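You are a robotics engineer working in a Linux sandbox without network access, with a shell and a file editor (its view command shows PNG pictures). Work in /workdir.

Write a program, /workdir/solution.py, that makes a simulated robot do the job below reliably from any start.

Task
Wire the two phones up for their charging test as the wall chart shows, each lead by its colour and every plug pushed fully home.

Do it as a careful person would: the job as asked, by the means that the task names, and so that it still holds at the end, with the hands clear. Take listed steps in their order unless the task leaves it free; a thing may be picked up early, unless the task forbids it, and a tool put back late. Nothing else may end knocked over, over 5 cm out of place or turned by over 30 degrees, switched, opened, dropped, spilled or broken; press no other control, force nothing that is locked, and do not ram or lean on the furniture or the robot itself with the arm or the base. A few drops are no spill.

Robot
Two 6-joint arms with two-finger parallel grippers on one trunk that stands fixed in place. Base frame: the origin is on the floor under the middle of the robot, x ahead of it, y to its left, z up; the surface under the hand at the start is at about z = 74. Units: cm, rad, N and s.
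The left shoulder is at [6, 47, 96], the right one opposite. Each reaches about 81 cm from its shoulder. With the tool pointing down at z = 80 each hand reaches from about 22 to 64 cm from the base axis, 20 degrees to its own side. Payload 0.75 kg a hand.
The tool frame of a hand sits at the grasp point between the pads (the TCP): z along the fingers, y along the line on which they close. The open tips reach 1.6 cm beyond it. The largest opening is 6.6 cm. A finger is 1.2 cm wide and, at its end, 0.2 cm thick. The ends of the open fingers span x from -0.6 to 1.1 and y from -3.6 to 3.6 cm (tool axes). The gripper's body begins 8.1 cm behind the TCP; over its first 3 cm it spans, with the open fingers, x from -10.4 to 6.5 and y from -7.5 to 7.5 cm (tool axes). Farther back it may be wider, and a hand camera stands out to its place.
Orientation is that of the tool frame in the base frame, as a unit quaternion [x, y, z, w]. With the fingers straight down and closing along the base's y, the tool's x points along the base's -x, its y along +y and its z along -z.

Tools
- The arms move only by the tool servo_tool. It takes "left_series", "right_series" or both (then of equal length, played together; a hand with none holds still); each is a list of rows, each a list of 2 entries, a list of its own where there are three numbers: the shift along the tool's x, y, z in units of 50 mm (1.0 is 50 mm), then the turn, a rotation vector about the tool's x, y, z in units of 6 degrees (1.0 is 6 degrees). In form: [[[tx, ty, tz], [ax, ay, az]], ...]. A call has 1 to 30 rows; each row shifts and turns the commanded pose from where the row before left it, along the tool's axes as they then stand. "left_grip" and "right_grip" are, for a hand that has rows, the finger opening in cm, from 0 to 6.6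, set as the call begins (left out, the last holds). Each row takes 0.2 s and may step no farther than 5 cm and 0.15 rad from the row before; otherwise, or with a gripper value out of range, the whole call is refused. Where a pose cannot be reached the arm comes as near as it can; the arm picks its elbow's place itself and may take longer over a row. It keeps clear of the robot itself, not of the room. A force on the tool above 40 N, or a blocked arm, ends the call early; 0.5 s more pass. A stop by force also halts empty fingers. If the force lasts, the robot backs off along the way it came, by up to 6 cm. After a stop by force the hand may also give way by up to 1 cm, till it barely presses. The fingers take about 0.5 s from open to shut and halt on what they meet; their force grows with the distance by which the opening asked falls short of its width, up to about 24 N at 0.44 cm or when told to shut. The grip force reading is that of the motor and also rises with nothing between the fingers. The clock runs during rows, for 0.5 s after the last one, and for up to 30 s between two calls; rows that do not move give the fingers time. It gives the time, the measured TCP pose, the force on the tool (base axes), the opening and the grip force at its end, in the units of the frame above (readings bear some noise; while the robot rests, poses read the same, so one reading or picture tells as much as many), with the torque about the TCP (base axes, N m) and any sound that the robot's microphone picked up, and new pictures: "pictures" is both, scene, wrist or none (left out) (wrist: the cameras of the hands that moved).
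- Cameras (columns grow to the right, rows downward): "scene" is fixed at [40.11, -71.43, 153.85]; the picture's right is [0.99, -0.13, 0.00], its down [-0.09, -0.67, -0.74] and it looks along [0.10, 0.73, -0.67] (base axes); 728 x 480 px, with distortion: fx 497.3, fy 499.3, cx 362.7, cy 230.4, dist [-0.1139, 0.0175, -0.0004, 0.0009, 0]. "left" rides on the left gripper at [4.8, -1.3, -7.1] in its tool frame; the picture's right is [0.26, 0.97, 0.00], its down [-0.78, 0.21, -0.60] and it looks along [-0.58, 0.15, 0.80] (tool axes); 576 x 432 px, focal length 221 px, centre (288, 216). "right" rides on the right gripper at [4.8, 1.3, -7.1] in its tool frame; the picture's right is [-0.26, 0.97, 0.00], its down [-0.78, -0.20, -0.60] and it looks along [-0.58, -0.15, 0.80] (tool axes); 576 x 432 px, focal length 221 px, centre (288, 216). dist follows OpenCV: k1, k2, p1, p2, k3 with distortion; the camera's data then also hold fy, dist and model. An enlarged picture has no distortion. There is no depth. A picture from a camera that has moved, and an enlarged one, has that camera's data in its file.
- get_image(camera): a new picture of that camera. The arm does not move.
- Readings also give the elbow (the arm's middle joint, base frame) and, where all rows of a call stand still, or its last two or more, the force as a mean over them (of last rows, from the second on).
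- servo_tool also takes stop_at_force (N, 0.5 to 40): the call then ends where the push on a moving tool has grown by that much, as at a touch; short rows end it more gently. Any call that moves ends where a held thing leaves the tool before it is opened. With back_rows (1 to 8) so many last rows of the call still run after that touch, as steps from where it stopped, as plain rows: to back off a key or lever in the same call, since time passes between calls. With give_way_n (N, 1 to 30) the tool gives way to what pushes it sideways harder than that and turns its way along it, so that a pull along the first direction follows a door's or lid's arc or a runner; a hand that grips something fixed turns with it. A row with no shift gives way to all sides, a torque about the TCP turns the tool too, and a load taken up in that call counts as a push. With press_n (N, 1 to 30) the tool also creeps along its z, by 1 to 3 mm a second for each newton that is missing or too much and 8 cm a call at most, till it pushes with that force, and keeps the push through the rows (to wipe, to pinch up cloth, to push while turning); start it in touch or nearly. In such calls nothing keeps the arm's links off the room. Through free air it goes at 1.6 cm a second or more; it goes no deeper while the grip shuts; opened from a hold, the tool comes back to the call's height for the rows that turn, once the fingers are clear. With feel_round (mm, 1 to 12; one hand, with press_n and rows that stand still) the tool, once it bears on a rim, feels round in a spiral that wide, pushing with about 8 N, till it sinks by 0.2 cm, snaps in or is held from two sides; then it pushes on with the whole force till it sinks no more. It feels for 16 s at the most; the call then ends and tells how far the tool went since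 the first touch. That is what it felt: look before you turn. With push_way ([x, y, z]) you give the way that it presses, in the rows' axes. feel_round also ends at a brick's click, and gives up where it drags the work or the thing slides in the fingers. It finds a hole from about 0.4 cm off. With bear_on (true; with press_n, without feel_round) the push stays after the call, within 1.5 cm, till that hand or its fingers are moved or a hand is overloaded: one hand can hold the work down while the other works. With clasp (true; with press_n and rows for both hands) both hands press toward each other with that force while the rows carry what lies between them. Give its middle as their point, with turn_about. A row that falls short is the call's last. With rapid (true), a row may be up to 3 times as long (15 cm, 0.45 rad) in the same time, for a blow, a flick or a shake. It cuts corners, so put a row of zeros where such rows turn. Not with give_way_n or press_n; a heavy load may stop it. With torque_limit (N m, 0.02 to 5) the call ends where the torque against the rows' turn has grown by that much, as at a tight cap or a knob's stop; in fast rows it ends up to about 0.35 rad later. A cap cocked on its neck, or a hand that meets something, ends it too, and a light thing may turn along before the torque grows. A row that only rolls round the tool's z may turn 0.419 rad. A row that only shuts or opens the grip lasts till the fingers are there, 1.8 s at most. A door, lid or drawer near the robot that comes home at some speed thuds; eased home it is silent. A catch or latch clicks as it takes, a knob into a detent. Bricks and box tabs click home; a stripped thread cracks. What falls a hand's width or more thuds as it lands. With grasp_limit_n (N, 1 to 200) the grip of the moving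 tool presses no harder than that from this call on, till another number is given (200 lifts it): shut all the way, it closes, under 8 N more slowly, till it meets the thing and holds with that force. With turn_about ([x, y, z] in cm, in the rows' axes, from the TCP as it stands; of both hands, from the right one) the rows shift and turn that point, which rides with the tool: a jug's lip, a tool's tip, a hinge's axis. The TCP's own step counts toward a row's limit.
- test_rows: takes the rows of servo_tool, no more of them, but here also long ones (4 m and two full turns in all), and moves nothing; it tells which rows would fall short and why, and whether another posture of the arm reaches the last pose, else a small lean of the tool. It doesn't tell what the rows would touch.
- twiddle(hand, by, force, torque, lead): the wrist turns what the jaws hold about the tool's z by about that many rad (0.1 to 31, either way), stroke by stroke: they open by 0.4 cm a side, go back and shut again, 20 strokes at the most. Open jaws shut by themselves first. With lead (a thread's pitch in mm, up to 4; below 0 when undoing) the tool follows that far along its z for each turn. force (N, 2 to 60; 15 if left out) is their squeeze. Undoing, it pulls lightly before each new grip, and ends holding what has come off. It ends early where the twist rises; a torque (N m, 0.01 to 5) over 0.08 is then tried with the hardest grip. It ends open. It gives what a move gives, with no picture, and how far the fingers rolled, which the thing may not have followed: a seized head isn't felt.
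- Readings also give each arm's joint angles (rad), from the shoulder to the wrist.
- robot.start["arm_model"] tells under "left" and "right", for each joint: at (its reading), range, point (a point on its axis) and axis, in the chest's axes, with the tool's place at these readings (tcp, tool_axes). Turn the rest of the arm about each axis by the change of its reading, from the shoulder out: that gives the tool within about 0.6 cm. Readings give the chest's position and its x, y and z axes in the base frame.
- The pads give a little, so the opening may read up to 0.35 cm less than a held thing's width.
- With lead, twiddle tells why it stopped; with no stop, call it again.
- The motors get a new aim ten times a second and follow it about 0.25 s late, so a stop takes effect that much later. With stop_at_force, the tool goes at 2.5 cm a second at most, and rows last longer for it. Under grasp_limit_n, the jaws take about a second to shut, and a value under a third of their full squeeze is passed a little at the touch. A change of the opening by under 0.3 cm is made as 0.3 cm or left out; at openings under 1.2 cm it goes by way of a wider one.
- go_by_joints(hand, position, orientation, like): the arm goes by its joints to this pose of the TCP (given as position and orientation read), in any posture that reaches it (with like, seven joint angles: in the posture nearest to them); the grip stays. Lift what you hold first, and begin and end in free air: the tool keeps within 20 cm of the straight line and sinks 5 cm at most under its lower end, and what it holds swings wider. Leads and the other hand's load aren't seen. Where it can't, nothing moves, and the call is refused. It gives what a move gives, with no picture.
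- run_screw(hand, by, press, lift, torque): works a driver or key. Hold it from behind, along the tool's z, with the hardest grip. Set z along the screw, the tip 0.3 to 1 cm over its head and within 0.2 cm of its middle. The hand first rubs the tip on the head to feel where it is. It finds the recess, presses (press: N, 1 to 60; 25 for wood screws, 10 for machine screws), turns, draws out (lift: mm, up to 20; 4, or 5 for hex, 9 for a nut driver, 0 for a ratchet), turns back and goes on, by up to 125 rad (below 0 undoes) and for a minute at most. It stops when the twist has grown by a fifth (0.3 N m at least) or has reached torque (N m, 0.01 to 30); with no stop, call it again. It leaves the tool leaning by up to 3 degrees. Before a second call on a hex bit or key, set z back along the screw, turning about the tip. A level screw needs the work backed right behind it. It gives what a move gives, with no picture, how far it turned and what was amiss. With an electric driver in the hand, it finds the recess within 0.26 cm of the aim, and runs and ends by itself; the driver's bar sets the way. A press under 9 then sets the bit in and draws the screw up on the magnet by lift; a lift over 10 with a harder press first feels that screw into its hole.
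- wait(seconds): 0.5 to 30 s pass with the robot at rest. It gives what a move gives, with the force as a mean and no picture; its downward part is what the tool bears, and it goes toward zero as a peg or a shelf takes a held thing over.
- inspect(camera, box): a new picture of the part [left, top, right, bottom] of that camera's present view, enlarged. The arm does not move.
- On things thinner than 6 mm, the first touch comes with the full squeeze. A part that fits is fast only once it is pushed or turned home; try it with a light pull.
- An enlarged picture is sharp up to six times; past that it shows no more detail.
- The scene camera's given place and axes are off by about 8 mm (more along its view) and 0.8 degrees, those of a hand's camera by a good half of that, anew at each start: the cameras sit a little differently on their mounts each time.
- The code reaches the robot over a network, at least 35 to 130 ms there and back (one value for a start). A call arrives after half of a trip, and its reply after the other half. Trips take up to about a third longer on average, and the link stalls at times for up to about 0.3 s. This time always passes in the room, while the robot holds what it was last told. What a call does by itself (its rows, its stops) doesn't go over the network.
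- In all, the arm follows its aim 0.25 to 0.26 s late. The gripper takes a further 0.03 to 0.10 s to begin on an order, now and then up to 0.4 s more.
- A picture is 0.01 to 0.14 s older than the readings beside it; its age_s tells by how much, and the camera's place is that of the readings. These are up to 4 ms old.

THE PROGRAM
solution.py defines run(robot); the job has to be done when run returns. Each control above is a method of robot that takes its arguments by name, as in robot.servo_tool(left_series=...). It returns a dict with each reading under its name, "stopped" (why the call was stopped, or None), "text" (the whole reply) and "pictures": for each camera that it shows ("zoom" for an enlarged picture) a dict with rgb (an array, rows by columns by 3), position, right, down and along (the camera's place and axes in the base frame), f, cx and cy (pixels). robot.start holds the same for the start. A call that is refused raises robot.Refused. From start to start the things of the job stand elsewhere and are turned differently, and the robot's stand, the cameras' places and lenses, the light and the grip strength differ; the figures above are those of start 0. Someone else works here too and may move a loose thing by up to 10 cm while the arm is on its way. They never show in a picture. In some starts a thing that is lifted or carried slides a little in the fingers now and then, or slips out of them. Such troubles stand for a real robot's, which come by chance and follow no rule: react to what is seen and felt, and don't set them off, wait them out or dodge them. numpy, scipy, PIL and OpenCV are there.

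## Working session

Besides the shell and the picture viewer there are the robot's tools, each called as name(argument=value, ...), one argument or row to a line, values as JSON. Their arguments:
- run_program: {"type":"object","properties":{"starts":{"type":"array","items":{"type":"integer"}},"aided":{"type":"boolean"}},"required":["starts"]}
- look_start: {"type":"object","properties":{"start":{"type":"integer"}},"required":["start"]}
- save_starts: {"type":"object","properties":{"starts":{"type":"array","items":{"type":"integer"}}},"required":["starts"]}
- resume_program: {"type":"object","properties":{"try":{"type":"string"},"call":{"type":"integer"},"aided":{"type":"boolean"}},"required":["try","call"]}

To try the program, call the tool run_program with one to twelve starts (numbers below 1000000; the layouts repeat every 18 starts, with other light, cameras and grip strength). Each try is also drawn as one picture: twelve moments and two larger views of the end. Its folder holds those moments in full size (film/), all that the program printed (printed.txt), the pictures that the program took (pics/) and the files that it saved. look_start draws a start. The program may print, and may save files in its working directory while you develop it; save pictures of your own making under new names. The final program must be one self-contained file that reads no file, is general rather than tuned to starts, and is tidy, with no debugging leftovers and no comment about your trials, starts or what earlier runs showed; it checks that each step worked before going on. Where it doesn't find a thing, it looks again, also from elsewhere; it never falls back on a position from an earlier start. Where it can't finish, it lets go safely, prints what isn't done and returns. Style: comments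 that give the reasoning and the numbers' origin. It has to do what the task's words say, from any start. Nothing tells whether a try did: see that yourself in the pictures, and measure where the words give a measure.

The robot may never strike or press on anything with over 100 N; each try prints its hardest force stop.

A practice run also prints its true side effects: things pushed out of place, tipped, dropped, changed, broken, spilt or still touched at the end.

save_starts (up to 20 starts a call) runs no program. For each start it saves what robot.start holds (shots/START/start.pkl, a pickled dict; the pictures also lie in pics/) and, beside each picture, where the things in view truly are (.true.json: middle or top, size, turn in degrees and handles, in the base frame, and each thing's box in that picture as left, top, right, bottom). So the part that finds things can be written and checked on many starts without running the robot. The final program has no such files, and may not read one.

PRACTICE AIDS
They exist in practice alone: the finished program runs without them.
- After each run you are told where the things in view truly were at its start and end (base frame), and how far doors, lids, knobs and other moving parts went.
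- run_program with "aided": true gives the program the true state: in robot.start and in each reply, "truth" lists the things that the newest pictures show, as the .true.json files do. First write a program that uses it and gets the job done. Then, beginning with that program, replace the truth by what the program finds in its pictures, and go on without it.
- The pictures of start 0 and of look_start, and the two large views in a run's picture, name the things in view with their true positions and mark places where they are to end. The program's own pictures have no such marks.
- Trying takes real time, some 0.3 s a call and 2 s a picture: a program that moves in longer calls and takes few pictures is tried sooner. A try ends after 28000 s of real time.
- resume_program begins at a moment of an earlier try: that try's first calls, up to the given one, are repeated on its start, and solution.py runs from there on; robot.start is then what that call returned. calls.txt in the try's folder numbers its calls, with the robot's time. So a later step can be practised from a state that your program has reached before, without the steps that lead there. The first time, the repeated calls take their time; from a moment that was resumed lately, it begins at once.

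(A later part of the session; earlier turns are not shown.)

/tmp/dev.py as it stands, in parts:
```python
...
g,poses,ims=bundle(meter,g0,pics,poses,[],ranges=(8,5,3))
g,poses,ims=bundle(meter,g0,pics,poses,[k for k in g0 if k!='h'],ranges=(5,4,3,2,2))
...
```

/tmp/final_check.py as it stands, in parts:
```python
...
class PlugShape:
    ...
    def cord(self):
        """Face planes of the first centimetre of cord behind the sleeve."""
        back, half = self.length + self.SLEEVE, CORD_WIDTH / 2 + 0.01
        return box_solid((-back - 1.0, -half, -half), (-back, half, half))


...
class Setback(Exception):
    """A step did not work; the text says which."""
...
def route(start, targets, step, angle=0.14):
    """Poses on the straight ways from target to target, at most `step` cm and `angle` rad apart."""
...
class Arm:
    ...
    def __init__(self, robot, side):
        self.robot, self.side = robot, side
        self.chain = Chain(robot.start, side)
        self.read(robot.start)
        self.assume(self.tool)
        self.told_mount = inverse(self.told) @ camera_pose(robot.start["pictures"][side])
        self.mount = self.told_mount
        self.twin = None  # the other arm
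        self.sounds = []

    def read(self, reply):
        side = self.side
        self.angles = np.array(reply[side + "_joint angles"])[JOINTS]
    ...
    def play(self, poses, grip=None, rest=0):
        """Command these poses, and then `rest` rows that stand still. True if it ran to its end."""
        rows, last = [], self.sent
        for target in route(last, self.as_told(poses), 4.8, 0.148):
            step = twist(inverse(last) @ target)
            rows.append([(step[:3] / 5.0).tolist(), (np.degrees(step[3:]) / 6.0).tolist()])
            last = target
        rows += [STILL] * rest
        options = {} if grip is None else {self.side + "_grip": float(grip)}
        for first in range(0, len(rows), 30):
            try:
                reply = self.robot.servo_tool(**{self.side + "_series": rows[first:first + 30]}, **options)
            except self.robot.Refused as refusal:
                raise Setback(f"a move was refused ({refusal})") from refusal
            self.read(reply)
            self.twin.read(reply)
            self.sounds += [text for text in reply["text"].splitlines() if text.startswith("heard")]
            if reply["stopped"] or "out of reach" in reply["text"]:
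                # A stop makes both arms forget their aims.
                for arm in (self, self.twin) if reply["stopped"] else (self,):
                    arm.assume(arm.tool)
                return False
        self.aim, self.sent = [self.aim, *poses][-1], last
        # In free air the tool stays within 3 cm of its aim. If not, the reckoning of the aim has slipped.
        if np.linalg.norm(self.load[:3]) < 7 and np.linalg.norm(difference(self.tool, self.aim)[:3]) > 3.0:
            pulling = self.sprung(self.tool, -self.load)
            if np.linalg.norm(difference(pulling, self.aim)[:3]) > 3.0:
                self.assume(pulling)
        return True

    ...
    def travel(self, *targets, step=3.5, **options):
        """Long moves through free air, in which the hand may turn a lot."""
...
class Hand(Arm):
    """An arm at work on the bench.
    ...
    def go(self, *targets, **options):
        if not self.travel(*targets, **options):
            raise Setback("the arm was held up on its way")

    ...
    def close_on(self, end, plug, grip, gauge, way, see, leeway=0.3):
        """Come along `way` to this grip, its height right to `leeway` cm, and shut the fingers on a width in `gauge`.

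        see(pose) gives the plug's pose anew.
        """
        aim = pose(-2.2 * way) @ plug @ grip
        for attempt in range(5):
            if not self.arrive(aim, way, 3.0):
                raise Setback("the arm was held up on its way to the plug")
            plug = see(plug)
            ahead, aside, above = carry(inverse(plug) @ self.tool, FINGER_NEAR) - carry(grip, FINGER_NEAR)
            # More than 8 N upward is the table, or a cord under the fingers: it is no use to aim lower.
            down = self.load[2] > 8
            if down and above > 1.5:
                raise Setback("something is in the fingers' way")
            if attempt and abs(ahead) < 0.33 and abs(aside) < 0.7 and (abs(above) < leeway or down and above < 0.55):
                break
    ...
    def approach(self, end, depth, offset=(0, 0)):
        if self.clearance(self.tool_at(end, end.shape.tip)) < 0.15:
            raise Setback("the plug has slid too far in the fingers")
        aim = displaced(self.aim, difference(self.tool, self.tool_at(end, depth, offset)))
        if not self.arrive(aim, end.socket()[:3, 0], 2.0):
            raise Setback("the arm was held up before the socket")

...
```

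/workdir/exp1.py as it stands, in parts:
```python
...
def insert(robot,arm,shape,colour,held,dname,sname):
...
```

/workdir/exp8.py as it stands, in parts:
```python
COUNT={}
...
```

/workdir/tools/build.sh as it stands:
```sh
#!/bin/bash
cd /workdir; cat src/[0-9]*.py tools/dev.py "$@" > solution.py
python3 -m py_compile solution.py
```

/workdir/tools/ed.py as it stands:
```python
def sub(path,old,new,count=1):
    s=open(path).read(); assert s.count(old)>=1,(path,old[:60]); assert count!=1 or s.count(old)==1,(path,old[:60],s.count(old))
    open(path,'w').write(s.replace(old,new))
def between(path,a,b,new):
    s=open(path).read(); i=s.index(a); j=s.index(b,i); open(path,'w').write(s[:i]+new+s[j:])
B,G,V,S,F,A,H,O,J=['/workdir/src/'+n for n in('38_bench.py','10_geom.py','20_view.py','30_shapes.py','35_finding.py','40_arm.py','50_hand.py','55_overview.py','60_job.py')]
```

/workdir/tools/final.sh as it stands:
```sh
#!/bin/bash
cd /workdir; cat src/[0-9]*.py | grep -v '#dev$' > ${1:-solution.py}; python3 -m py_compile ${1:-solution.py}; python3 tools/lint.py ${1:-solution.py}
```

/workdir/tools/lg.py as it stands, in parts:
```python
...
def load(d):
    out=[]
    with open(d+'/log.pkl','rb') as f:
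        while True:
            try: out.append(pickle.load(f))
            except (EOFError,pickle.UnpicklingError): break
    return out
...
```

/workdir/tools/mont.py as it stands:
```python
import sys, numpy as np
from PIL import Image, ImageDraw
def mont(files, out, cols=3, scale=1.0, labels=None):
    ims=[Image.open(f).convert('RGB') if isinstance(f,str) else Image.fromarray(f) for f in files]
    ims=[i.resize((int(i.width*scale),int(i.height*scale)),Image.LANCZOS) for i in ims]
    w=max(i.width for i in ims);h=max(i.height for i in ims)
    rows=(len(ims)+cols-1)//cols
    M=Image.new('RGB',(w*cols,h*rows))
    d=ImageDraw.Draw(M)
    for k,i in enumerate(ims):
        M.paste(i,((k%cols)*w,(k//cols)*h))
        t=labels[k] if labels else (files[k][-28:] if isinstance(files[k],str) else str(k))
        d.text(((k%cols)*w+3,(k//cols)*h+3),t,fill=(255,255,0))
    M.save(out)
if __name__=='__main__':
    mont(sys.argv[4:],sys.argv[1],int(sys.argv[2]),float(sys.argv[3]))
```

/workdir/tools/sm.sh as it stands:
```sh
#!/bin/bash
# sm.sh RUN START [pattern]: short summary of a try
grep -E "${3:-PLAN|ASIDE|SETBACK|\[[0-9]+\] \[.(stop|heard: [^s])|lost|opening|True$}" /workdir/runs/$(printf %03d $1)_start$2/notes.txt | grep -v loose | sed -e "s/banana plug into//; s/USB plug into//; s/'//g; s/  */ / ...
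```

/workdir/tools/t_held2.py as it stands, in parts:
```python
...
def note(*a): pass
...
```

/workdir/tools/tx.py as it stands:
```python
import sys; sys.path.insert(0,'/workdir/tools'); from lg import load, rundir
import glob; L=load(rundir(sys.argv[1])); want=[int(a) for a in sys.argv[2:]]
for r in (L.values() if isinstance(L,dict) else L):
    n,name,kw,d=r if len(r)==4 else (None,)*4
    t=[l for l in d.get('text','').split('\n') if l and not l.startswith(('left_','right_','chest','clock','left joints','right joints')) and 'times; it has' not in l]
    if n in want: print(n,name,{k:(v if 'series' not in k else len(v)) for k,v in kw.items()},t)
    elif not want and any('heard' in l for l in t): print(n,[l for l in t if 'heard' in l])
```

View /workdir/view/a.png

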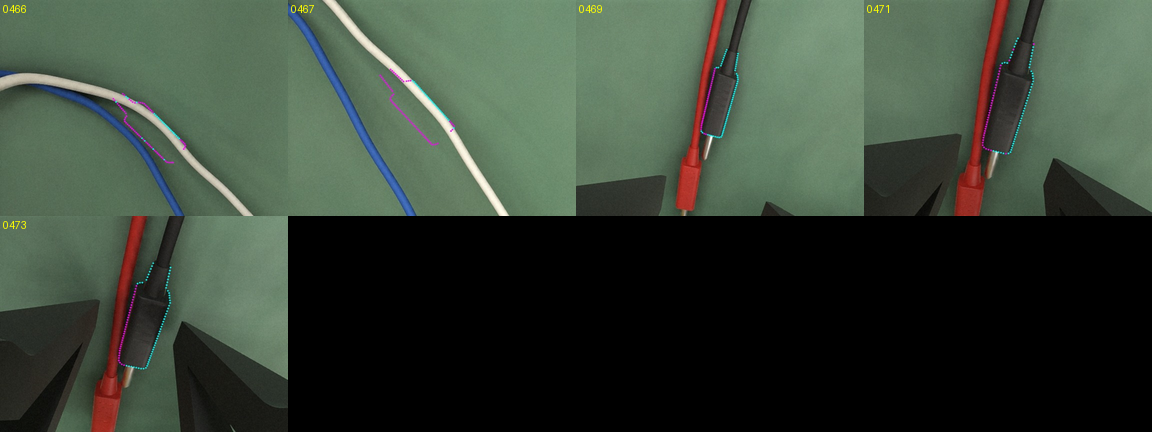

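```bash
cd /workdir
sed -n 854p /tmp/final_check.py; bash tools/build.sh
```

```text
        The body looks the same from both ends, and a bright tip can pass for the sleeve. But only the sleeve has a cord.
```

run_program(
  starts=[1806,1807,1808,1811,1813,1817,1800,1802,1804,1809,1814,1816],
)

```text
start 1806: the program ran to its end; ended at 859 s after 541 calls; force stops 0; side effects: none; picture: runs/043_start1806/film.png
truly, at the start (base frame, cm): red lead middle [31.5, -3.6, 74.3]; red banana plug middle [41.5, 5.6, 74.5], turned -62.0 degrees; red banana plug middle [42.5, -2.0, 74.6], turned -56.0 degrees; black lead middle [36.0, 22.8, 74.3]; black banana plug middle [46.5, 29.5, 74.5], turned -76.0 degrees; black banana plug middle [48.4, 21.7, 74.5], turned -76.0 degrees; blue lead middle [31.6, -8.0, 74.3]; blue wide usb plug middle [44.7, -8.5, 74.5], turned -105.0 degrees; blue small usb plug middle [40.2, -14.7, 74.4], turned -105.0 degrees; white lead middle [28.6, -32.8, 74.2]; white wide usb plug middle [37.7, -24.8, 74.5], turned -68.0 degrees; white small usb plug middle [40.7, -32.3, 74.4], turned -68.0 degrees; charge meter middle [58.0, 0.5, 78.8], turned -90.0 degrees; bench supply middle [67.1, 19.2, 81.5], turned -93.0 degrees; phone holder middle [57.7, -25.0, 76.3], turned -90.0 degrees
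truly, at the end (base frame, cm): red lead middle [42.2, 12.3, 76.0]; red banana plug middle [56.4, 16.8, 78.0], turned -93.0 degrees; red banana plug middle [50.0, 3.5, 78.0], turned -90.0 degrees; black lead middle [42.5, 17.3, 76.0]; black banana plug middle [56.7, 22.8, 78.0], turned -93.0 degrees; black banana plug middle [50.0, 8.0, 78.0], turned -90.0 degrees; blue lead middle [39.3, -18.5, 76.0]; blue wide usb plug middle [49.7, -7.0, 78.0], turned -89.0 degrees; blue small usb plug middle [48.7, -30.4, 78.0], turned -92.0 degrees; white lead middle [38.6, -10.1, 76.1]; white wide usb plug middle [49.7, -2.3, 78.0], turned -90.0 degrees; white small usb plug middle [48.8, -19.5, 78.1], turned -90.0 degrees; phone holder middle [57.7, -25.0, 76.3], turned -90.0 degrees

start 1807: the program ran to its end; ended at 813 s after 521 calls; force stops 0; side effects: none; picture: runs/043_start1807/film.png
truly, at the start (base frame, cm): red lead middle [32.0, -6.8, 74.3]; red banana plug middle [43.3, -1.8, 74.5], turned -90.0 degrees; red banana plug middle [44.3, -9.8, 74.5], turned -84.0 degrees; black lead middle [30.2, 11.9, 74.3]; black banana plug middle [42.4, 14.3, 74.5], turned -98.0 degrees; black banana plug middle [41.4, 6.4, 74.5], turned -98.0 degrees; blue lead middle [25.8, -8.0, 74.3]; blue wide usb plug middle [38.1, -7.2, 74.5], turned -106.0 degrees; blue small usb plug middle [35.6, -14.7, 74.4], turned -102.0 degrees; white lead middle [30.9, -25.1, 74.2]; white wide usb plug middle [42.9, -23.6, 74.5], turned -102.0 degrees; white small usb plug middle [41.3, -31.4, 74.4], turned -102.0 degrees; bench supply middle [60.5, 14.5, 81.5], turned -92.0 degrees; charge meter middle [58.1, -4.5, 78.8], turned -87.0 degrees
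truly, at the end (base frame, cm): red lead middle [38.4, 4.7, 76.2]; red banana plug middle [49.7, 11.9, 78.0], turned -92.0 degrees; red banana plug middle [49.8, -1.9, 78.0], turned -87.0 degrees; black lead middle [38.6, 10.5, 76.0]; black banana plug middle [50.0, 17.9, 78.0], turned -92.0 degrees; black banana plug middle [49.6, 2.6, 78.0], turned -87.0 degrees; blue lead middle [39.1, -23.1, 76.0]; blue wide usb plug middle [50.2, -12.5, 78.0], turned -86.0 degrees; blue small usb plug middle [48.4, -34.6, 78.0], turned -94.0 degrees; white lead middle [38.6, -14.9, 76.1]; white wide usb plug middle [49.9, -7.8, 78.0], turned -87.0 degrees; white small usb plug middle [48.8, -23.7, 78.0], turned -92.0 degrees; phone holder middle [57.5, -29.4, 76.3], turned -92.0 degrees

start 1808: the program ran to its end; ended at 789 s after 505 calls; force stops 0; side effects: none; picture: runs/043_start1808/film.png
truly, at the start (base frame, cm): red lead middle [36.1, 14.1, 74.3]; red banana plug middle [48.4, 16.0, 74.5], turned -100.0 degrees; red banana plug middle [47.0, 8.1, 74.5], turned -100.0 degrees; black lead middle [34.7, 27.6, 74.3]; black banana plug middle [45.8, 33.4, 74.5], turned -81.0 degrees; black banana plug middle [47.0, 25.5, 74.5], turned -81.0 degrees; blue lead middle [33.9, -2.8, 74.2]; blue wide usb plug middle [46.0, -3.7, 74.5], turned -114.0 degrees; blue small usb plug middle [42.7, -11.0, 74.4], turned -114.0 degrees; white lead middle [34.5, -16.9, 74.2]; white wide usb plug middle [46.3, -19.3, 74.5], turned -121.0 degrees; white small usb plug middle [42.2, -26.2, 74.4], turned -121.0 degrees; charge meter middle [62.0, 5.0, 78.8], turned -85.0 degrees; bench supply middle [66.7, 25.0, 81.5], turned -82.0 degrees; phone holder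 middle [61.8, -19.3, 76.3], turned -95.0 degrees
truly, at the end (base frame, cm): red lead middle [43.8, 13.9, 76.0]; red banana plug middle [56.7, 20.6, 78.0], turned -82.0 degrees; red banana plug middle [53.7, 7.3, 78.0], turned -85.0 degrees; black lead middle [43.3, 19.0, 76.1]; black banana plug middle [55.8, 26.5, 78.0], turned -82.0 degrees; black banana plug middle [53.3, 11.8, 78.0], turned -85.0 degrees; blue lead middle [43.1, -13.2, 76.0]; blue wide usb plug middle [54.4, -3.2, 78.0], turned -84.0 degrees; blue small usb plug middle [52.5, -24.0, 78.0], turned -96.0 degrees; white lead middle [42.8, -4.9, 76.0]; white wide usb plug middle [54.0, 1.5, 78.0], turned -84.0 degrees; white small usb plug middle [53.3, -13.1, 78.0], turned -95.0 degrees

start 1811: the program ran to its end; ended at 983 s after 614 calls; force stops 0; side effects: none; picture: runs/043_start1811/film.png
truly, at the start (base frame, cm): red lead middle [32.4, 0.4, 74.3]; red banana plug middle [43.8, 5.5, 74.5], turned -85.0 degrees; red banana plug middle [44.5, -2.5, 74.5], turned -85.0 degrees; black lead middle [31.1, 18.6, 74.3]; black banana plug middle [42.4, 23.7, 74.5], turned -84.0 degrees; black banana plug middle [43.2, 15.7, 74.5], turned -84.0 degrees; blue lead middle [30.5, -18.1, 74.2]; blue wide usb plug middle [37.2, -8.1, 74.5], turned -53.0 degrees; blue small usb plug middle [42.0, -14.5, 74.4], turned -53.0 degrees; white lead middle [31.0, -29.6, 74.2]; white wide usb plug middle [42.4, -25.6, 74.5], turned -90.0 degrees; white small usb plug middle [42.4, -33.6, 74.4], turned -90.0 degrees; charge meter middle [57.5, -0.8, 78.8], turned -87.0 degrees; bench supply middle [60.6, 22.0, 81.5], turned -70.0 degrees; phone holder middle [61.4,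 -24.4, 76.3], turned -89.0 degrees
truly, at the end (base frame, cm): red lead middle [39.4, 8.2, 76.1]; red banana plug middle [51.7, 15.5, 78.0], turned -69.0 degrees; red banana plug middle [49.3, 1.7, 78.0], turned -87.0 degrees; black lead middle [38.1, 12.5, 76.0]; black banana plug middle [49.6, 21.1, 78.0], turned -70.0 degrees; black banana plug middle [49.1, 6.2, 78.0], turned -86.0 degrees; blue lead middle [40.9, -20.2, 76.0]; blue wide usb plug middle [49.7, -8.8, 78.0], turned -86.0 degrees; blue small usb plug middle [52.6, -30.0, 78.0], turned -91.0 degrees; white lead middle [40.1, -12.2, 76.1]; white wide usb plug middle [49.4, -4.1, 78.0], turned -86.0 degrees; white small usb plug middle [52.4, -19.1, 78.0], turned -88.0 degrees; bench supply middle [60.6, 22.0, 81.5], turned -70.0 degrees

start 1813: the program ran to its end; ended at 813 s after 531 calls; force stops 0; side effects: none; picture: runs/043_start1813/film.png
truly, at the start (base frame, cm): red lead middle [31.0, -2.3, 74.3]; red banana plug middle [42.2, 3.4, 74.5], turned -82.0 degrees; red banana plug middle [43.2, -4.4, 74.5], turned -80.0 degrees; black lead middle [31.0, 24.7, 74.3]; black banana plug middle [42.8, 28.7, 74.5], turned -90.0 degrees; black banana plug middle [42.8, 20.7, 74.5], turned -90.0 degrees; blue lead middle [27.5, -11.9, 74.3]; blue wide usb plug middle [38.3, -3.9, 74.5], turned -62.0 degrees; blue small usb plug middle [38.0, -12.1, 74.4], turned -68.0 degrees; white lead middle [30.3, -25.1, 74.2]; white wide usb plug middle [42.4, -25.8, 74.5], turned -113.0 degrees; white small usb plug middle [39.3, -33.2, 74.4], turned -113.0 degrees; charge meter middle [58.0, 0.5, 78.8], turned -90.0 degrees; phone holder middle [56.7, -23.3, 76.3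], turned -91.0 degrees; bench supply middle [65.9, 19.6, 81.5], turned -86.0 degrees
truly, at the end (base frame, cm): red lead middle [41.6, 11.4, 76.3]; red banana plug middle [55.6, 15.8, 78.0], turned -86.0 degrees; red banana plug middle [50.0, 3.5, 78.0], turned -90.0 degrees; black lead middle [41.4, 16.1, 76.0]; black banana plug middle [55.1, 21.8, 78.0], turned -86.0 degrees; black banana plug middle [50.0, 8.0, 78.0], turned -90.0 degrees; blue lead middle [38.5, -17.3, 76.0]; blue wide usb plug middle [49.7, -7.0, 78.0], turned -89.0 degrees; blue small usb plug middle [47.6, -28.6, 78.0], turned -92.0 degrees; white lead middle [38.0, -8.8, 76.1]; white wide usb plug middle [49.7, -2.3, 78.0], turned -90.0 degrees; white small usb plug middle [47.8, -17.6, 78.0], turned -91.0 degrees; phone holder middle [56.7, -23.3, 76.3], turned -91.0 degrees

start 1817: the program ran to its end; ended at 897 s after 557 calls; force stops 0; side effects: none; picture: runs/043_start1817/film.png
truly, at the start (base frame, cm): red lead middle [34.5, 1.5, 74.3]; red banana plug middle [46.4, 5.3, 74.5], turned -91.0 degrees; red banana plug middle [46.3, -2.7, 74.5], turned -91.0 degrees; black lead middle [34.2, 27.6, 74.3]; black banana plug middle [46.7, 26.7, 74.5], turned -113.0 degrees; black banana plug middle [43.6, 19.3, 74.5], turned -113.0 degrees; blue lead middle [34.1, -8.4, 74.4]; blue wide usb plug middle [46.0, -6.1, 74.5], turned -101.0 degrees; blue small usb plug middle [44.4, -13.9, 74.4], turned -101.0 degrees; white lead middle [25.6, -13.5, 74.2]; white wide usb plug middle [37.6, -12.0, 74.5], turned -102.0 degrees; white small usb plug middle [36.0, -19.8, 74.4], turned -102.0 degrees; phone holder middle [55.9, -22.9, 76.3], turned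 -89.0 degrees; charge meter middle [58.0, 0.5, 78.8], turned -90.0 degrees; bench supply middle [61.8, 18.7, 81.5], turned -89.0 degrees
truly, at the end (base frame, cm): red lead middle [39.1, 9.9, 76.0]; red banana plug middle [51.3, 15.4, 78.0], turned -89.0 degrees; red banana plug middle [49.9, 3.5, 78.0], turned -90.0 degrees; black lead middle [39.1, 14.9, 76.1]; black banana plug middle [51.1, 21.5, 78.0], turned -89.0 degrees; black banana plug middle [49.9, 8.0, 78.0], turned -90.0 degrees; blue lead middle [39.1, -15.4, 75.9]; blue wide usb plug middle [49.6, -7.0, 78.0], turned -89.0 degrees; blue small usb plug middle [47.1, -28.5, 78.0], turned -91.0 degrees; white lead middle [38.0, -10.3, 75.8]; white wide usb plug middle [49.6, -2.3, 78.0], turned -89.0 degrees; white small usb plug middle [47.0, -17.5, 78.0], turned -89.0 degrees; phone holder middle [56.0, -22.9, 76.3], turned -89.0 degrees

start 1800: the program ran to its end; ended at 846 s after 532 calls; force stops 0; side effects: none; picture: runs/043_start1800/film.png
truly, at the start (base frame, cm): red lead middle [30.4, 6.1, 74.3]; red banana plug middle [41.2, 12.4, 74.5], turned -79.0 degrees; red banana plug middle [42.8, 4.6, 74.5], turned -79.0 degrees; black lead middle [30.4, 30.5, 74.3]; black banana plug middle [42.8, 31.3, 74.5], turned -105.0 degrees; black banana plug middle [40.7, 23.6, 74.5], turned -105.0 degrees; blue lead middle [27.3, -7.1, 74.2]; blue wide usb plug middle [38.7, -3.1, 74.5], turned -90.0 degrees; blue small usb plug middle [38.8, -11.1, 74.4], turned -90.0 degrees; white lead middle [34.9, -19.7, 74.2]; white wide usb plug middle [46.7, -22.2, 74.5], turned -121.0 degrees; white small usb plug middle [42.6, -29.0, 74.4], turned -121.0 degrees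; charge meter middle [58.0, 5.5, 78.8], turned -90.0 degrees; bench supply middle [60.4, 25.4, 81.5], turned -92.0 degrees
truly, at the end (base frame, cm): red lead middle [38.4, 15.6, 76.1]; red banana plug middle [49.7, 22.8, 78.0], turned -92.0 degrees; red banana plug middle [50.0, 8.5, 78.0], turned -90.0 degrees; black lead middle [38.7, 21.3, 76.0]; black banana plug middle [49.9, 28.8, 78.0], turned -92.0 degrees; black banana plug middle [50.0, 13.0, 78.0], turned -90.0 degrees; blue lead middle [40.9, -13.2, 76.0]; blue wide usb plug middle [49.7, -2.0, 78.0], turned -89.0 degrees; blue small usb plug middle [52.5, -23.2, 78.0], turned -91.0 degrees; white lead middle [40.2, -5.1, 76.1]; white wide usb plug middle [49.7, 2.7, 78.0], turned -89.0 degrees; white small usb plug middle [52.3, -12.3, 78.0], turned -88.0 degrees; bench supply middle [60.4, 25.4, 81.5], turned -92.0 degrees

start 1802: the program ran to its end; ended at 974 s after 633 calls; force stops 0; side effects: none; picture: runs/043_start1802/film.png
truly, at the start (base frame, cm): red lead middle [29.6, 0.0, 74.3]; red banana plug middle [41.8, -2.6, 74.5], turned -121.0 degrees; red banana plug middle [37.7, -9.5, 74.5], turned -121.0 degrees; black lead middle [34.0, 10.6, 74.3]; black banana plug middle [46.4, 11.9, 74.5], turned -103.0 degrees; black banana plug middle [44.7, 4.1, 74.5], turned -103.0 degrees; blue lead middle [27.1, -17.4, 74.2]; blue wide usb plug middle [39.0, -15.1, 74.5], turned -99.0 degrees; blue small usb plug middle [37.8, -23.0, 74.4], turned -99.0 degrees; white lead middle [30.0, -33.2, 74.2]; white wide usb plug middle [41.6, -29.6, 74.5], turned -92.0 degrees; white small usb plug middle [41.3, -37.6, 74.4], turned -92.0 degrees; phone holder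 middle [61.3, -33.0, 76.3], turned -98.0 degrees; charge meter middle [58.0, -9.5, 78.8], turned -90.0 degrees; bench supply middle [63.8, 11.0, 81.5], turned -77.0 degrees
truly, at the end (base frame, cm): red lead middle [40.8, 0.5, 76.3]; red banana plug middle [54.2, 5.7, 78.0], turned -77.0 degrees; red banana plug middle [50.0, -6.5, 78.0], turned -90.0 degrees; black lead middle [40.0, 4.9, 76.0]; black banana plug middle [52.8, 11.5, 78.0], turned -77.0 degrees; black banana plug middle [50.0, -2.0, 78.0], turned -91.0 degrees; blue lead middle [40.2, -27.1, 76.0]; blue wide usb plug middle [49.7, -17.1, 78.0], turned -88.0 degrees; blue small usb plug middle [51.7, -37.1, 78.0], turned -99.0 degrees; white lead middle [40.6, -19.7, 76.1]; white wide usb plug middle [49.7, -12.3, 78.0], turned -90.0 degrees; white small usb plug middle [53.2, -26.3, 78.0], turned -98.0 degrees; phone holder middle [61.3, -33.0, 76.3], turned -98.0 degrees

start 1804: the program ran to its end; ended at 869 s after 572 calls; force stops 0; side effects: none; picture: runs/043_start1804/film.png
truly, at the start (base frame, cm): red lead middle [32.7, 2.5, 74.3]; red banana plug middle [44.2, 7.4, 74.5], turned -86.0 degrees; red banana plug middle [44.8, -0.6, 74.5], turned -86.0 degrees; black lead middle [27.1, 24.6, 74.3]; black banana plug middle [39.6, 24.0, 74.5], turned -112.0 degrees; black banana plug middle [36.6, 16.5, 74.5], turned -112.0 degrees; blue lead middle [30.3, -2.7, 74.3]; blue wide usb plug middle [40.9, 3.3, 74.5], turned -80.0 degrees; blue small usb plug middle [42.3, -4.6, 74.4], turned -80.0 degrees; white lead middle [28.9, -18.2, 74.2]; white wide usb plug middle [40.3, -14.3, 74.5], turned -91.0 degrees; white small usb plug middle [40.3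, -22.3, 74.4], turned -91.0 degrees; bench supply middle [60.8, 31.3, 81.5], turned -83.0 degrees
truly, at the end (base frame, cm): red lead middle [39.7, 19.6, 76.0]; red banana plug middle [50.6, 27.1, 78.0], turned -83.0 degrees; red banana plug middle [51.6, 13.8, 78.0], turned -86.0 degrees; black lead middle [39.3, 25.0, 76.1]; black banana plug middle [49.9, 33.1, 78.0], turned -83.0 degrees; black banana plug middle [51.3, 18.3, 78.0], turned -86.0 degrees; blue lead middle [44.2, -9.5, 76.0]; blue wide usb plug middle [51.9, 3.2, 78.0], turned -82.0 degrees; blue small usb plug middle [56.2, -19.4, 78.0], turned -86.0 degrees; white lead middle [42.8, -1.7, 76.1]; white wide usb plug middle [51.6, 8.0, 78.0], turned -86.0 degrees; white small usb plug middle [55.3, -8.4, 78.0], turned -85.0 degrees; bench supply middle [60.8, 31.3, 81.5], turned -83.0 degrees

start 1809: the program ran to its end; ended at 831 s after 515 calls; force stops 0; side effects: none; picture: runs/043_start1809/film.png
truly, at the start (base frame, cm): red lead middle [34.3, 10.0, 74.3]; red banana plug middle [46.5, 12.7, 74.5], turned -96.0 degrees; red banana plug middle [45.7, 4.7, 74.5], turned -96.0 degrees; black lead middle [25.3, 27.8, 74.3]; black banana plug middle [36.1, 34.1, 74.5], turned -78.0 degrees; black banana plug middle [37.7, 26.3, 74.5], turned -78.0 degrees; blue lead middle [27.2, -0.2, 74.2]; blue wide usb plug middle [39.1, 2.3, 74.5], turned -98.0 degrees; blue small usb plug middle [38.0, -5.6, 74.4], turned -98.0 degrees; white lead middle [28.0, -18.9, 74.2]; white wide usb plug middle [38.7, -13.4, 74.5], turned -82.0 degrees; white small usb plug middle [39.9, -21.4, 74.4], turned -82.0 degrees; charge meter middle [59.3, 11.1, 78.8], turned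 -89.0 degrees; phone holder middle [65.4, -14.4, 76.3], turned -94.0 degrees; bench supply middle [66.7, 31.6, 81.5], turned -79.0 degrees
truly, at the end (base frame, cm): red lead middle [44.7, 19.4, 79.2]; red banana plug middle [56.9, 26.6, 78.0], turned -79.0 degrees; red banana plug middle [51.2, 13.9, 78.0], turned -89.0 degrees; black lead middle [42.2, 26.3, 76.1]; black banana plug middle [55.7, 32.5, 78.0], turned -79.0 degrees; black banana plug middle [51.1, 18.4, 78.0], turned -89.0 degrees; blue lead middle [43.7, -8.7, 76.0]; blue wide usb plug middle [51.1, 3.4, 78.0], turned -88.0 degrees; blue small usb plug middle [56.1, -19.2, 78.0], turned -95.0 degrees; white lead middle [43.4, -1.4, 76.1]; white wide usb plug middle [51.0, 8.1, 78.0], turned -89.0 degrees; white small usb plug middle [56.9, -8.2, 78.0], turned -94.0 degrees

start 1814: the program ran to its end; ended at 920 s after 591 calls; force stops 0; side effects: none; picture: runs/043_start1814/film.png
truly, at the start (base frame, cm): red lead middle [37.8, 15.5, 74.3]; red banana plug middle [49.5, 19.8, 74.5], turned -88.0 degrees; red banana plug middle [49.7, 11.8, 74.5], turned -88.0 degrees; black lead middle [28.7, 23.4, 74.2]; black banana plug middle [41.2, 24.3, 74.5], turned -104.0 degrees; black banana plug middle [39.0, 16.7, 74.6], turned -103.0 degrees; blue lead middle [32.1, 2.6, 74.2]; blue wide usb plug middle [43.5, 6.5, 74.5], turned -90.0 degrees; blue small usb plug middle [43.5, -1.5, 74.4], turned -90.0 degrees; white lead middle [34.5, -13.7, 74.2]; white wide usb plug middle [46.2, -10.8, 74.5], turned -95.0 degrees; white small usb plug middle [45.5, -18.8, 74.4], turned -95.0 degrees; bench supply middle [67.5, 30.3, 81.5], turned -91.0 degrees; charge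 meter middle [62.7, 11.8, 78.8], turned -86.0 degrees; phone holder middle [61.2, -13.9, 76.3], turned -91.0 degrees
truly, at the end (base frame, cm): red lead middle [45.1, 20.3, 78.5]; red banana plug middle [56.8, 27.5, 78.0], turned -91.0 degrees; red banana plug middle [54.5, 14.1, 78.0], turned -85.0 degrees; black lead middle [44.4, 27.2, 76.0]; black banana plug middle [57.0, 33.5, 78.0], turned -91.0 degrees; black banana plug middle [54.1, 18.6, 78.0], turned -85.0 degrees; blue lead middle [43.7, -7.4, 76.0]; blue wide usb plug middle [55.0, 3.6, 78.0], turned -85.0 degrees; blue small usb plug middle [52.2, -19.3, 78.0], turned -91.0 degrees; white lead middle [42.9, 1.1, 76.0]; white wide usb plug middle [54.6, 8.3, 78.0], turned -85.0 degrees; white small usb plug middle [52.3, -8.3, 78.0], turned -90.0 degrees

start 1816: the program ran to its end; ended at 892 s after 560 calls; force stops 0; side effects: none; picture: runs/043_start1816/film.png
truly, at the start (base frame, cm): red lead middle [29.9, 0.9, 74.4]; red banana plug middle [36.8, 10.1, 74.5], turned -63.0 degrees; red banana plug middle [43.3, 3.5, 74.5], turned -63.0 degrees; black lead middle [30.2, 22.8, 74.3]; black banana plug middle [41.4, 28.3, 74.5], turned -82.0 degrees; black banana plug middle [42.4, 20.4, 74.5], turned -82.0 degrees; blue lead middle [26.6, -3.0, 74.3]; blue wide usb plug middle [38.7, -4.1, 74.6], turned -112.0 degrees; blue small usb plug middle [35.3, -11.2, 74.4], turned -114.0 degrees; white lead middle [34.5, -20.6, 74.2]; white wide usb plug middle [46.6, -20.7, 74.5], turned -110.0 degrees; white small usb plug middle [43.9, -28.2, 74.4], turned -110.0 degrees; phone holder middle [61.8, -24.1, 76.3], turned -97.0 degrees; charge meter middle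 [58.0, 0.7, 78.8], turned -100.0 degrees; bench supply middle [60.9, 20.6, 81.5], turned -89.0 degrees
truly, at the end (base frame, cm): red lead middle [39.0, 11.7, 76.0]; red banana plug middle [50.4, 17.5, 78.0], turned -89.0 degrees; red banana plug middle [50.7, 5.1, 78.0], turned -100.0 degrees; black lead middle [39.4, 16.6, 76.2]; black banana plug middle [50.3, 23.5, 78.0], turned -89.0 degrees; black banana plug middle [51.5, 9.5, 78.0], turned -100.0 degrees; blue lead middle [40.7, -16.6, 75.9]; blue wide usb plug middle [48.5, -5.2, 78.0], turned -100.0 degrees; blue small usb plug middle [52.3, -28.3, 78.0], turned -99.0 degrees; white lead middle [41.0, -9.1, 76.1]; white wide usb plug middle [49.3, -0.6, 78.0], turned -99.0 degrees; white small usb plug middle [53.7, -17.5, 78.0], turned -97.0 degrees; bench supply middle [60.9, 20.6, 81.5], turned -89.0 degrees
```

```bash
cd /workdir; cat tools/fin.py | head -30; for s in 1806 1807 1808 1811 1813 1817 1800 1802 1804 1809 1814 1816; do echo "== $s"; bash tools/sm.sh 43 $s 'SETBACK|MISS|stop|pop|lost|opening|thud|no plug|RESYNC|DRAW|out of reach' ; grep SEATED runs/043_start$s/notes.txt | sed -E 's/.*\[ *(-?[0-9.]+) +-?[0-9.]+ +-?[0-9.]+ *\] \[.*/\1/' | tr '\n' ' '; echo; done
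```

```text
"""fin.py RUN: last known seating of every plug (truth; aided runs only)"""
import sys,glob; sys.path.insert(0,'/workdir/tools'); from seat import *
for d in sorted(glob.glob('/workdir/runs/%03d_start*'%int(sys.argv[1]))):
    L=load(d); dev={}; last={}
    for n,name,kw,r in L:
        if r.get('pictures'):
            for key,v in seats(r.get('truth') or [],dev): last[key]=v
    print(d.split('start')[1].ljust(6),' '.join(f'{k[0][:3]}.{k[1][0]} {v[0]:+.2f}' for k,v in sorted(last.items())), '  <<<' if len(last)<8 or min(v[0] for v in last.values())<-0.12 else '')
== 1806
-0.02 -0.01 0.01 -0.05 -0.01 -0.03 0.07 0.03 
== 1807
-0.03 -0.03 0.01 -0.05 -0.06 -0.01 0.03 0.03 
== 1808
136 R MISS the tip slid past the hole
-0.02 -0.03 0.05 -0.12 -0.03 -0.02 0.04 0.07 
== 1811
35 - socket lost 0.55 122
35 L SETBACK None the device is not where it was
489 L DRAW black meter MINUS [47.09 16.09 74.55] [ 0. 0. 24.1] [-7.2 0. 1.21] [ 0. 146. 0.] [np.float32(0.0), 0.5, np.float32(0.49
511 L no plug
513 L no plug
-0.01 0.01 0.02 0.07 -0.03 -0.04 0.01 -0.09 
== 1813
0. -0.03 -0.01 -0.07 -0.01 -0.03 0.02 0.03 
== 1817
 [432] [stopped in row 4 (right hand): the held thing left the tool; the commanded pose is now the measured one]
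434 L SETBACK blue small holder blue phone the arm was held up on its way
-0.04 -0.04 -0.01 -0.09 -0.03 -0.02 0.09 0.07 
== 1800
-0.02 -0.01 0. -0.1 -0.01 -0.03 0.06 0.01 
== 1802
227 L no plug
 [359] [stopped in row 4 (left hand): the arm was blocked; the commanded pose is now the measured one]
360 L MISS the plug does not go in
0.01 -0.04 0.06 0.05 -0.09 0.02 0.01 -0.05 
== 1804
168 L SETBACK black meter MINUS the plug has slid too far in the fingers
-0.11 -0.03 -0.01 -0.02 0.05 0.04 -0.06 -0.01 
== 1809
-0. 0.03 0.06 -0.03 -0.02 -0.03 0.09 0.07 
== 1814
 [68] [stopped in row 6 (left hand): the held thing left the tool; the commanded pose is now the measured one]
70 L SETBACK blue wide meter OUT B the arm was held up on its way
0.01 -0.02 -0.04 -0.01 0.07 0.06 0.02 0.01 
== 1816
0.02 0.04 -0.05 0.11 -0.01 -0.03 0.08 0.03 
```

View /workdir/runs/043_start1809/film.png

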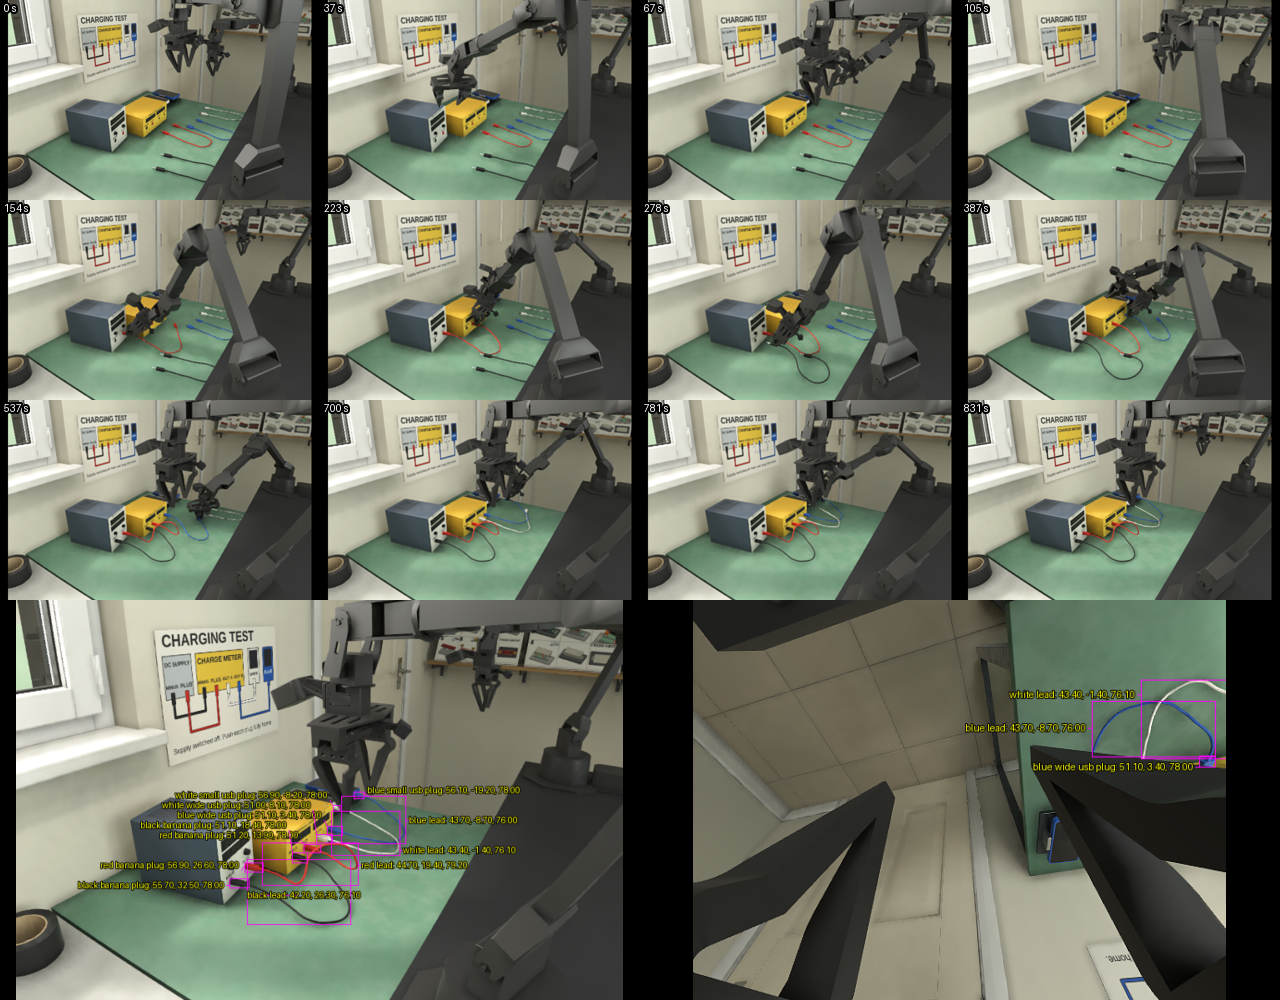

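```bash
cd /workdir && show(){ echo "== $1"; awk -v a=$2 -v b=$3 '{n=$1; gsub(/[\[\]]/,"",n)} n+0>=a && n+0<=b' runs/043_start$1/notes.txt | grep -v loose | sed 's/  */ /g' | cut -c1-170; }; show 1817 420 447; python3 tools/tx.py 43.1817 429 430 432 433 434 | cut -c1-200; show 1814 55 82;  python3 tools/tx.py 43.1814 65 66 68 69 70 | cut -c1-200; show 1811 30 37; show 1804 155 170; show 1802 345 362
```

```text
== 1817
422 R OPTIONS [('blue', 'holder', 0)]
422 R PLAN blue small USB plug into holder blue phone 0.45 right 46 0 0.88
424 R plug [ 48.21 -14.62 74.63] [ 0.3 -1.7 1.4] off [-0.17 -0.05 0.22] 0.98 90
426 R plug [ 48.13 -14.6 74.7 ] [ 0. -0.7 1.1] off [-0.07 0.03 0.07] 0.93 80
426 R take [ 0.37 -0.32 2.35] [ 0.36 -0.32 2.37] [-0.6 -0.9 -0.1] [-2.03 -3.29 2.12]
428 R plug [ 48.2 -14.6 74.67] [-0.1 -1.1 1.3] off [ 0.07 -0. -0.02] 0.96 76
428 R take [-0.07 -0.03 0.03] [-0.06 -0.04 0.02] [ 0.4 0.4 -0.2] [-3.07 -3.53 4.3 ]
 [432] ['stopped in row 4 (right hand): the held thing left the tool; the commanded pose is now the measured one']
434 L SETBACK blue small USB plug into holder blue phone the arm was held up on its way
437 - spot meter [51.31 0.38 73.9 ] [0.3 0.2 0.6] 1.0 123
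437 - spot holder [ 48.16 -23.15 74.42] [1. 1.3 1.8] 0.83 185
440 - spot supply [52.43 18.38 74.11] [-0. -0.4 1.7] 1.0 139
429 servo_tool {'right_series': 5, 'right_grip': 0.0} []
430 servo_tool {'right_series': 7} []
432 servo_tool {'right_series': 18} ['stopped in row 4 (right hand): the held thing left the tool; the commanded pose is now the measured one']
433 servo_tool {'right_series': 3, 'right_grip': 3.7} []
434 servo_tool {'right_series': 7} []
== 1814
56 R TANGLE 10.27 [(np.int64(1), np.float64(39.09999999999978)), (np.int64(1), np.float64(24.249999999999922))]
56 R PLAN blue wide USB plug into meter OUT B 0.31 left 40 0 0.31
59 L plug [45.02 7.01 74.67] [ 0.1 -1.6 -0.6] off [0.03 0.32 0.19] 0.89 77
61 L plug [44.86 6.95 74.79] [ 0.1 -0.8 -0.7] off [-0.16 -0.06 0.11] 0.99 80
61 L take [0.67 0.58 2.2 ] [0.66 0.59 2.24] [ 0.9 -1.1 0.6] [-2.19 3.59 2.59]
63 L plug [44.89 6.93 74.8 ] [ 0.2 -0.8 -0.8] off [ 0.03 -0.02 0.02] 0.9 71
63 L take [0.02 0.1 0.07] [0.02 0.09 0.07] [-0. -0. -0.1] [-2.76 4.35 4.07]
67 L held change [-0.04 0.03 -0.02] [2.4 0. 0.6] 0.84 52 1.59
 [68] ['stopped in row 6 (left hand): the held thing left the tool; the commanded pose is now the measured one']
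70 L SETBACK blue wide USB plug into meter OUT B the arm was held up on its way
74 - spot meter [56.15 11.88 73.78] [0.3 0.1 4.7] 0.97 212
74 - spot holder [ 53.44 -13.62 74.23] [ 0.3 1. -0.1] 1.0 221
77 - spot supply [58.16 31.05 74.11] [ 0.6 -0.6 -0.7] 0.88 121
65 servo_tool {'left_series': 3} []
66 servo_tool {'left_series': 7} []
68 servo_tool {'left_series': 8} ['stopped in row 6 (left hand): the held thing left the tool; the commanded pose is now the measured one']
69 servo_tool {'left_series': 3, 'left_grip': 4.1} []
70 servo_tool {'left_series': 7} []
== 1811
31 - spot meter [50.24 -2.25 73.69] [-0.2 2.4 0.8] 0.95 212
34 - spot meter [50.67 -7.39 74.07] [0.6 0.4 0.4] 0.58 129
35 - socket lost 0.55 122
35 L SETBACK None the device is not where it was
== 1804
156 R hold [0.2 0.22 0.2 ] [-0.6 -0.62 20.11]
158 L held change [0. 0. 0.08] [ 0.3 -4.5 0. ] 0.98 45 0.98
159 L tip [-2.7 0.13 0.08] [ 0.5 -4.3 0.3] (0.98, 51)
168 L SETBACK black banana plug into meter MINUS the plug has slid too far in the fingers
== 1802
346 L tip [ 1.05 -0.02 -0.07] [-1.4 -1.6 -0.4] (0.97, 30)
346 L push 13 [ 1.05 -0.02 -0.07] [-12.55 -0.85 1.29] slid 0.01
348 L tip [ 1.08 -0.05 -0.05] [-1.7 -1.7 -0.2] (1.0, 32)
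348 L push 14 [ 1.08 -0.05 -0.05] [-12.74 -1.86 0.69] slid 0.02
350 L tip [ 1.11 -0.02 -0.08] [-1.9 -2. -0.1] (1.0, 32)
350 L push 15 [ 1.11 -0.02 -0.08] [-16.21 0.5 2.63] slid 0.03
352 L tip [ 1.14 -0.03 -0.09] [-2.1 -1.8 0.1] (1.0, 32)
352 L push 16 [ 1.14 -0.03 -0.09] [-14.31 -2.84 1.54] slid 0.01
354 L tip [ 1.13 -0.04 -0.09] [-2.5 -1.8 0.4] (1.0, 32)
354 L push 17 [ 1.13 -0.04 -0.09] [-15.09 -3.64 -0.98] slid 0.04
356 L tip [ 1.18 -0.03 -0.07] [-2.8 -1.6 0.5] (1.0, 32)
356 L push 18.5 [ 1.18 -0.03 -0.07] [-17.92 -0.07 1.78] slid 0.03
358 L tip [ 1.23 -0.03 -0.06] [-3.7 -1.6 1.1] (1.0, 33)
358 L push 20 [ 1.23 -0.03 -0.06] [-18.58 -3.7 0.12] slid 0.03
 [359] ['stopped in row 4 (left hand): the arm was blocked; the commanded pose is now the measured one']
360 L tip [ 1.23 -0.02 -0.07] [-2.7 -1.9 0.4] (1.0, 33)
360 L push 22 [ 1.23 -0.02 -0.07] [ 1.29 -3. 0.69] slid 0.03
360 L MISS the plug does not go in
```

```bash
cd /workdir && python3 - <<'EOF'
import sys; sys.path.insert(0,'tools')
from mont import mont
import glob
fs=[]
for s,cs in ((1817,(428,431)),(1814,(64,67)),(1811,(34,35)),(1804,(160,165))):
    f=[f for f in sorted(glob.glob(f'runs/043_start{s}/dbg/*.jpg')) if cs[0]<=int(f[-8:-4])<=cs[1]]
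    fs+=f[-2:]
mont(fs,'view/a.png',4,0.55,[f.split('start')[1][:4]+' '+f[-8:-4] for f in fs])
EOF
```

```text
(no output)
```

View /workdir/view/a.png

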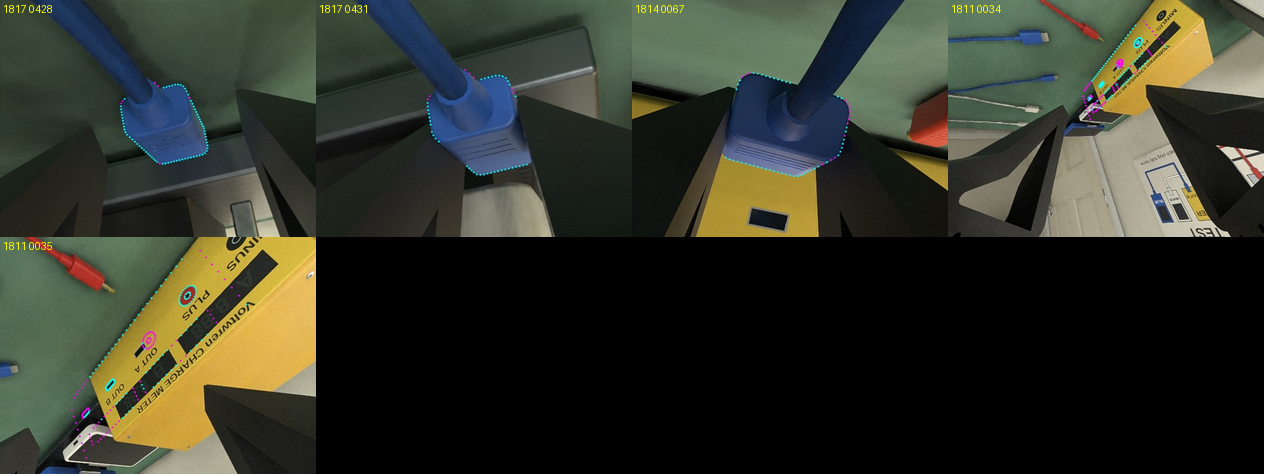

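```bash
cd /workdir
cp -r src old/src_043 && python3 - <<'EOF'
exec(open('/workdir/tools/ed.py').read())
sub(B,'''        The body looks the same from both ends, and a bright tip can pass for the sleeve. But only the sleeve has a cord.
''','''        The body looks the same from both ends, and a bright tip can pass for the sleeve; but the sleeve has a cord.
''')
sub(A,'''        self.sounds = []

    def read''','''        self.sounds = []
        self.stop = None  # why the last move that ended early did so

    def read''')
sub(A,'''                # A stop makes both arms forget their aims.
''','''                self.stop = reply["stopped"] or "out of reach"
                # A stop makes both arms forget their aims.
''')
sub(H,'raise Setback("the arm was held up on its way")','raise Setback(f"a move ended early ({self.stop})")')
sub(H,'raise Setback("the arm was held up on its way to the plug")','raise Setback(f"the move to the plug ended early ({self.stop})")')
sub(H,'raise Setback("the arm was held up before the socket")','raise Setback(f"the move to the socket ended early ({self.stop})")')
EOF
python3 - <<'EOF'
import sys; sys.path.insert(0,'/workdir/tools')
from lg import load
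for r,n in (('043_start1817',432),('043_start1814',68)):
    L=load('/workdir/runs/'+r); print(repr(L[n][3]['stopped'])); print([(k,v) for k,v in L[n][3].items() if 'grip' in k or k.endswith('position')])
    print([(k,v) for k,v in L[n-2][3].items() if 'grip' in k or k.endswith('_position')])
EOF
cat > exp9.py <<'EOF'
# single late drop, part way through a carry
RNG=None; COUNT=[0]
_carry=Hand.carry_to; _go=Hand.go
def carry_to(self,goal):
    global RNG,WHEN
    if RNG is None:
        RNG=np.random.default_rng(int(abs(self.robot.start['left_position'][0]*1000+self.robot.start['right_position'][1]*77))); WHEN=RNG.integers(4,10)
    COUNT[0]+=1; self.dropping=COUNT[0]==WHEN
    return _carry(self,goal)
def go(self,*targets,**k):
    if getattr(self,'dropping',False):
        self.dropping=False; poses=route(self.aim,targets,2.0); n=max(1,int(len(poses)*RNG.uniform(.4,1.05)))
        self.travel(*[t for t in targets[:1]],poses[min(n,len(poses))-1],step=2.0)
        note(self,'INJECT drop',WHEN,n,len(poses)); self.play([],grip=3.2,rest=3); self.play([],grip=0,rest=4)
        raise Setback('slipped')
    return _go(self,*targets,**k)
Hand.carry_to=carry_to; Hand.go=go
EOF
bash tools/final.sh /tmp/final_check.py; bash tools/build.sh exp9.py
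```

```text
'stopped in row 4 (right hand): the held thing left the tool; the commanded pose is now the measured one'
[('left_position', [27.5, 38.24, 103.92]), ('left_grip_width', 0.0), ('left_grip_force', 25.4), ('right_position', [43.03, -14.85, 81.8]), ('right_grip_width', 0.0), ('right_grip_force', 25.2), ('chest position', [0.01, -0.0, 96.0])]
[('left_position', [27.5, 38.24, 103.92]), ('left_grip_width', 0.0), ('left_grip_force', 25.6), ('right_position', [46.2, -14.4, 78.1]), ('right_grip_width', 1.18), ('right_grip_force', 32.8)]
'stopped in row 6 (left hand): the held thing left the tool; the commanded pose is now the measured one'
[('left_position', [46.47, 5.1, 84.58]), ('left_grip_width', 0.0), ('left_grip_force', 21.7), ('right_position', [27.93, -38.43, 103.97]), ('right_grip_width', 6.61), ('right_grip_force', 0.1), ('chest position', [-0.01, -0.02, 96.0])]
[('left_position', [42.94, 7.98, 77.85]), ('left_grip_width', 1.59), ('left_grip_force', 29.0), ('right_position', [27.92, -38.43, 103.97]), ('right_grip_width', 6.61), ('right_grip_force', 0.1)]
undefined set()
unused [] []
attrs never read set()
self-attrs undefined set()
long []
```

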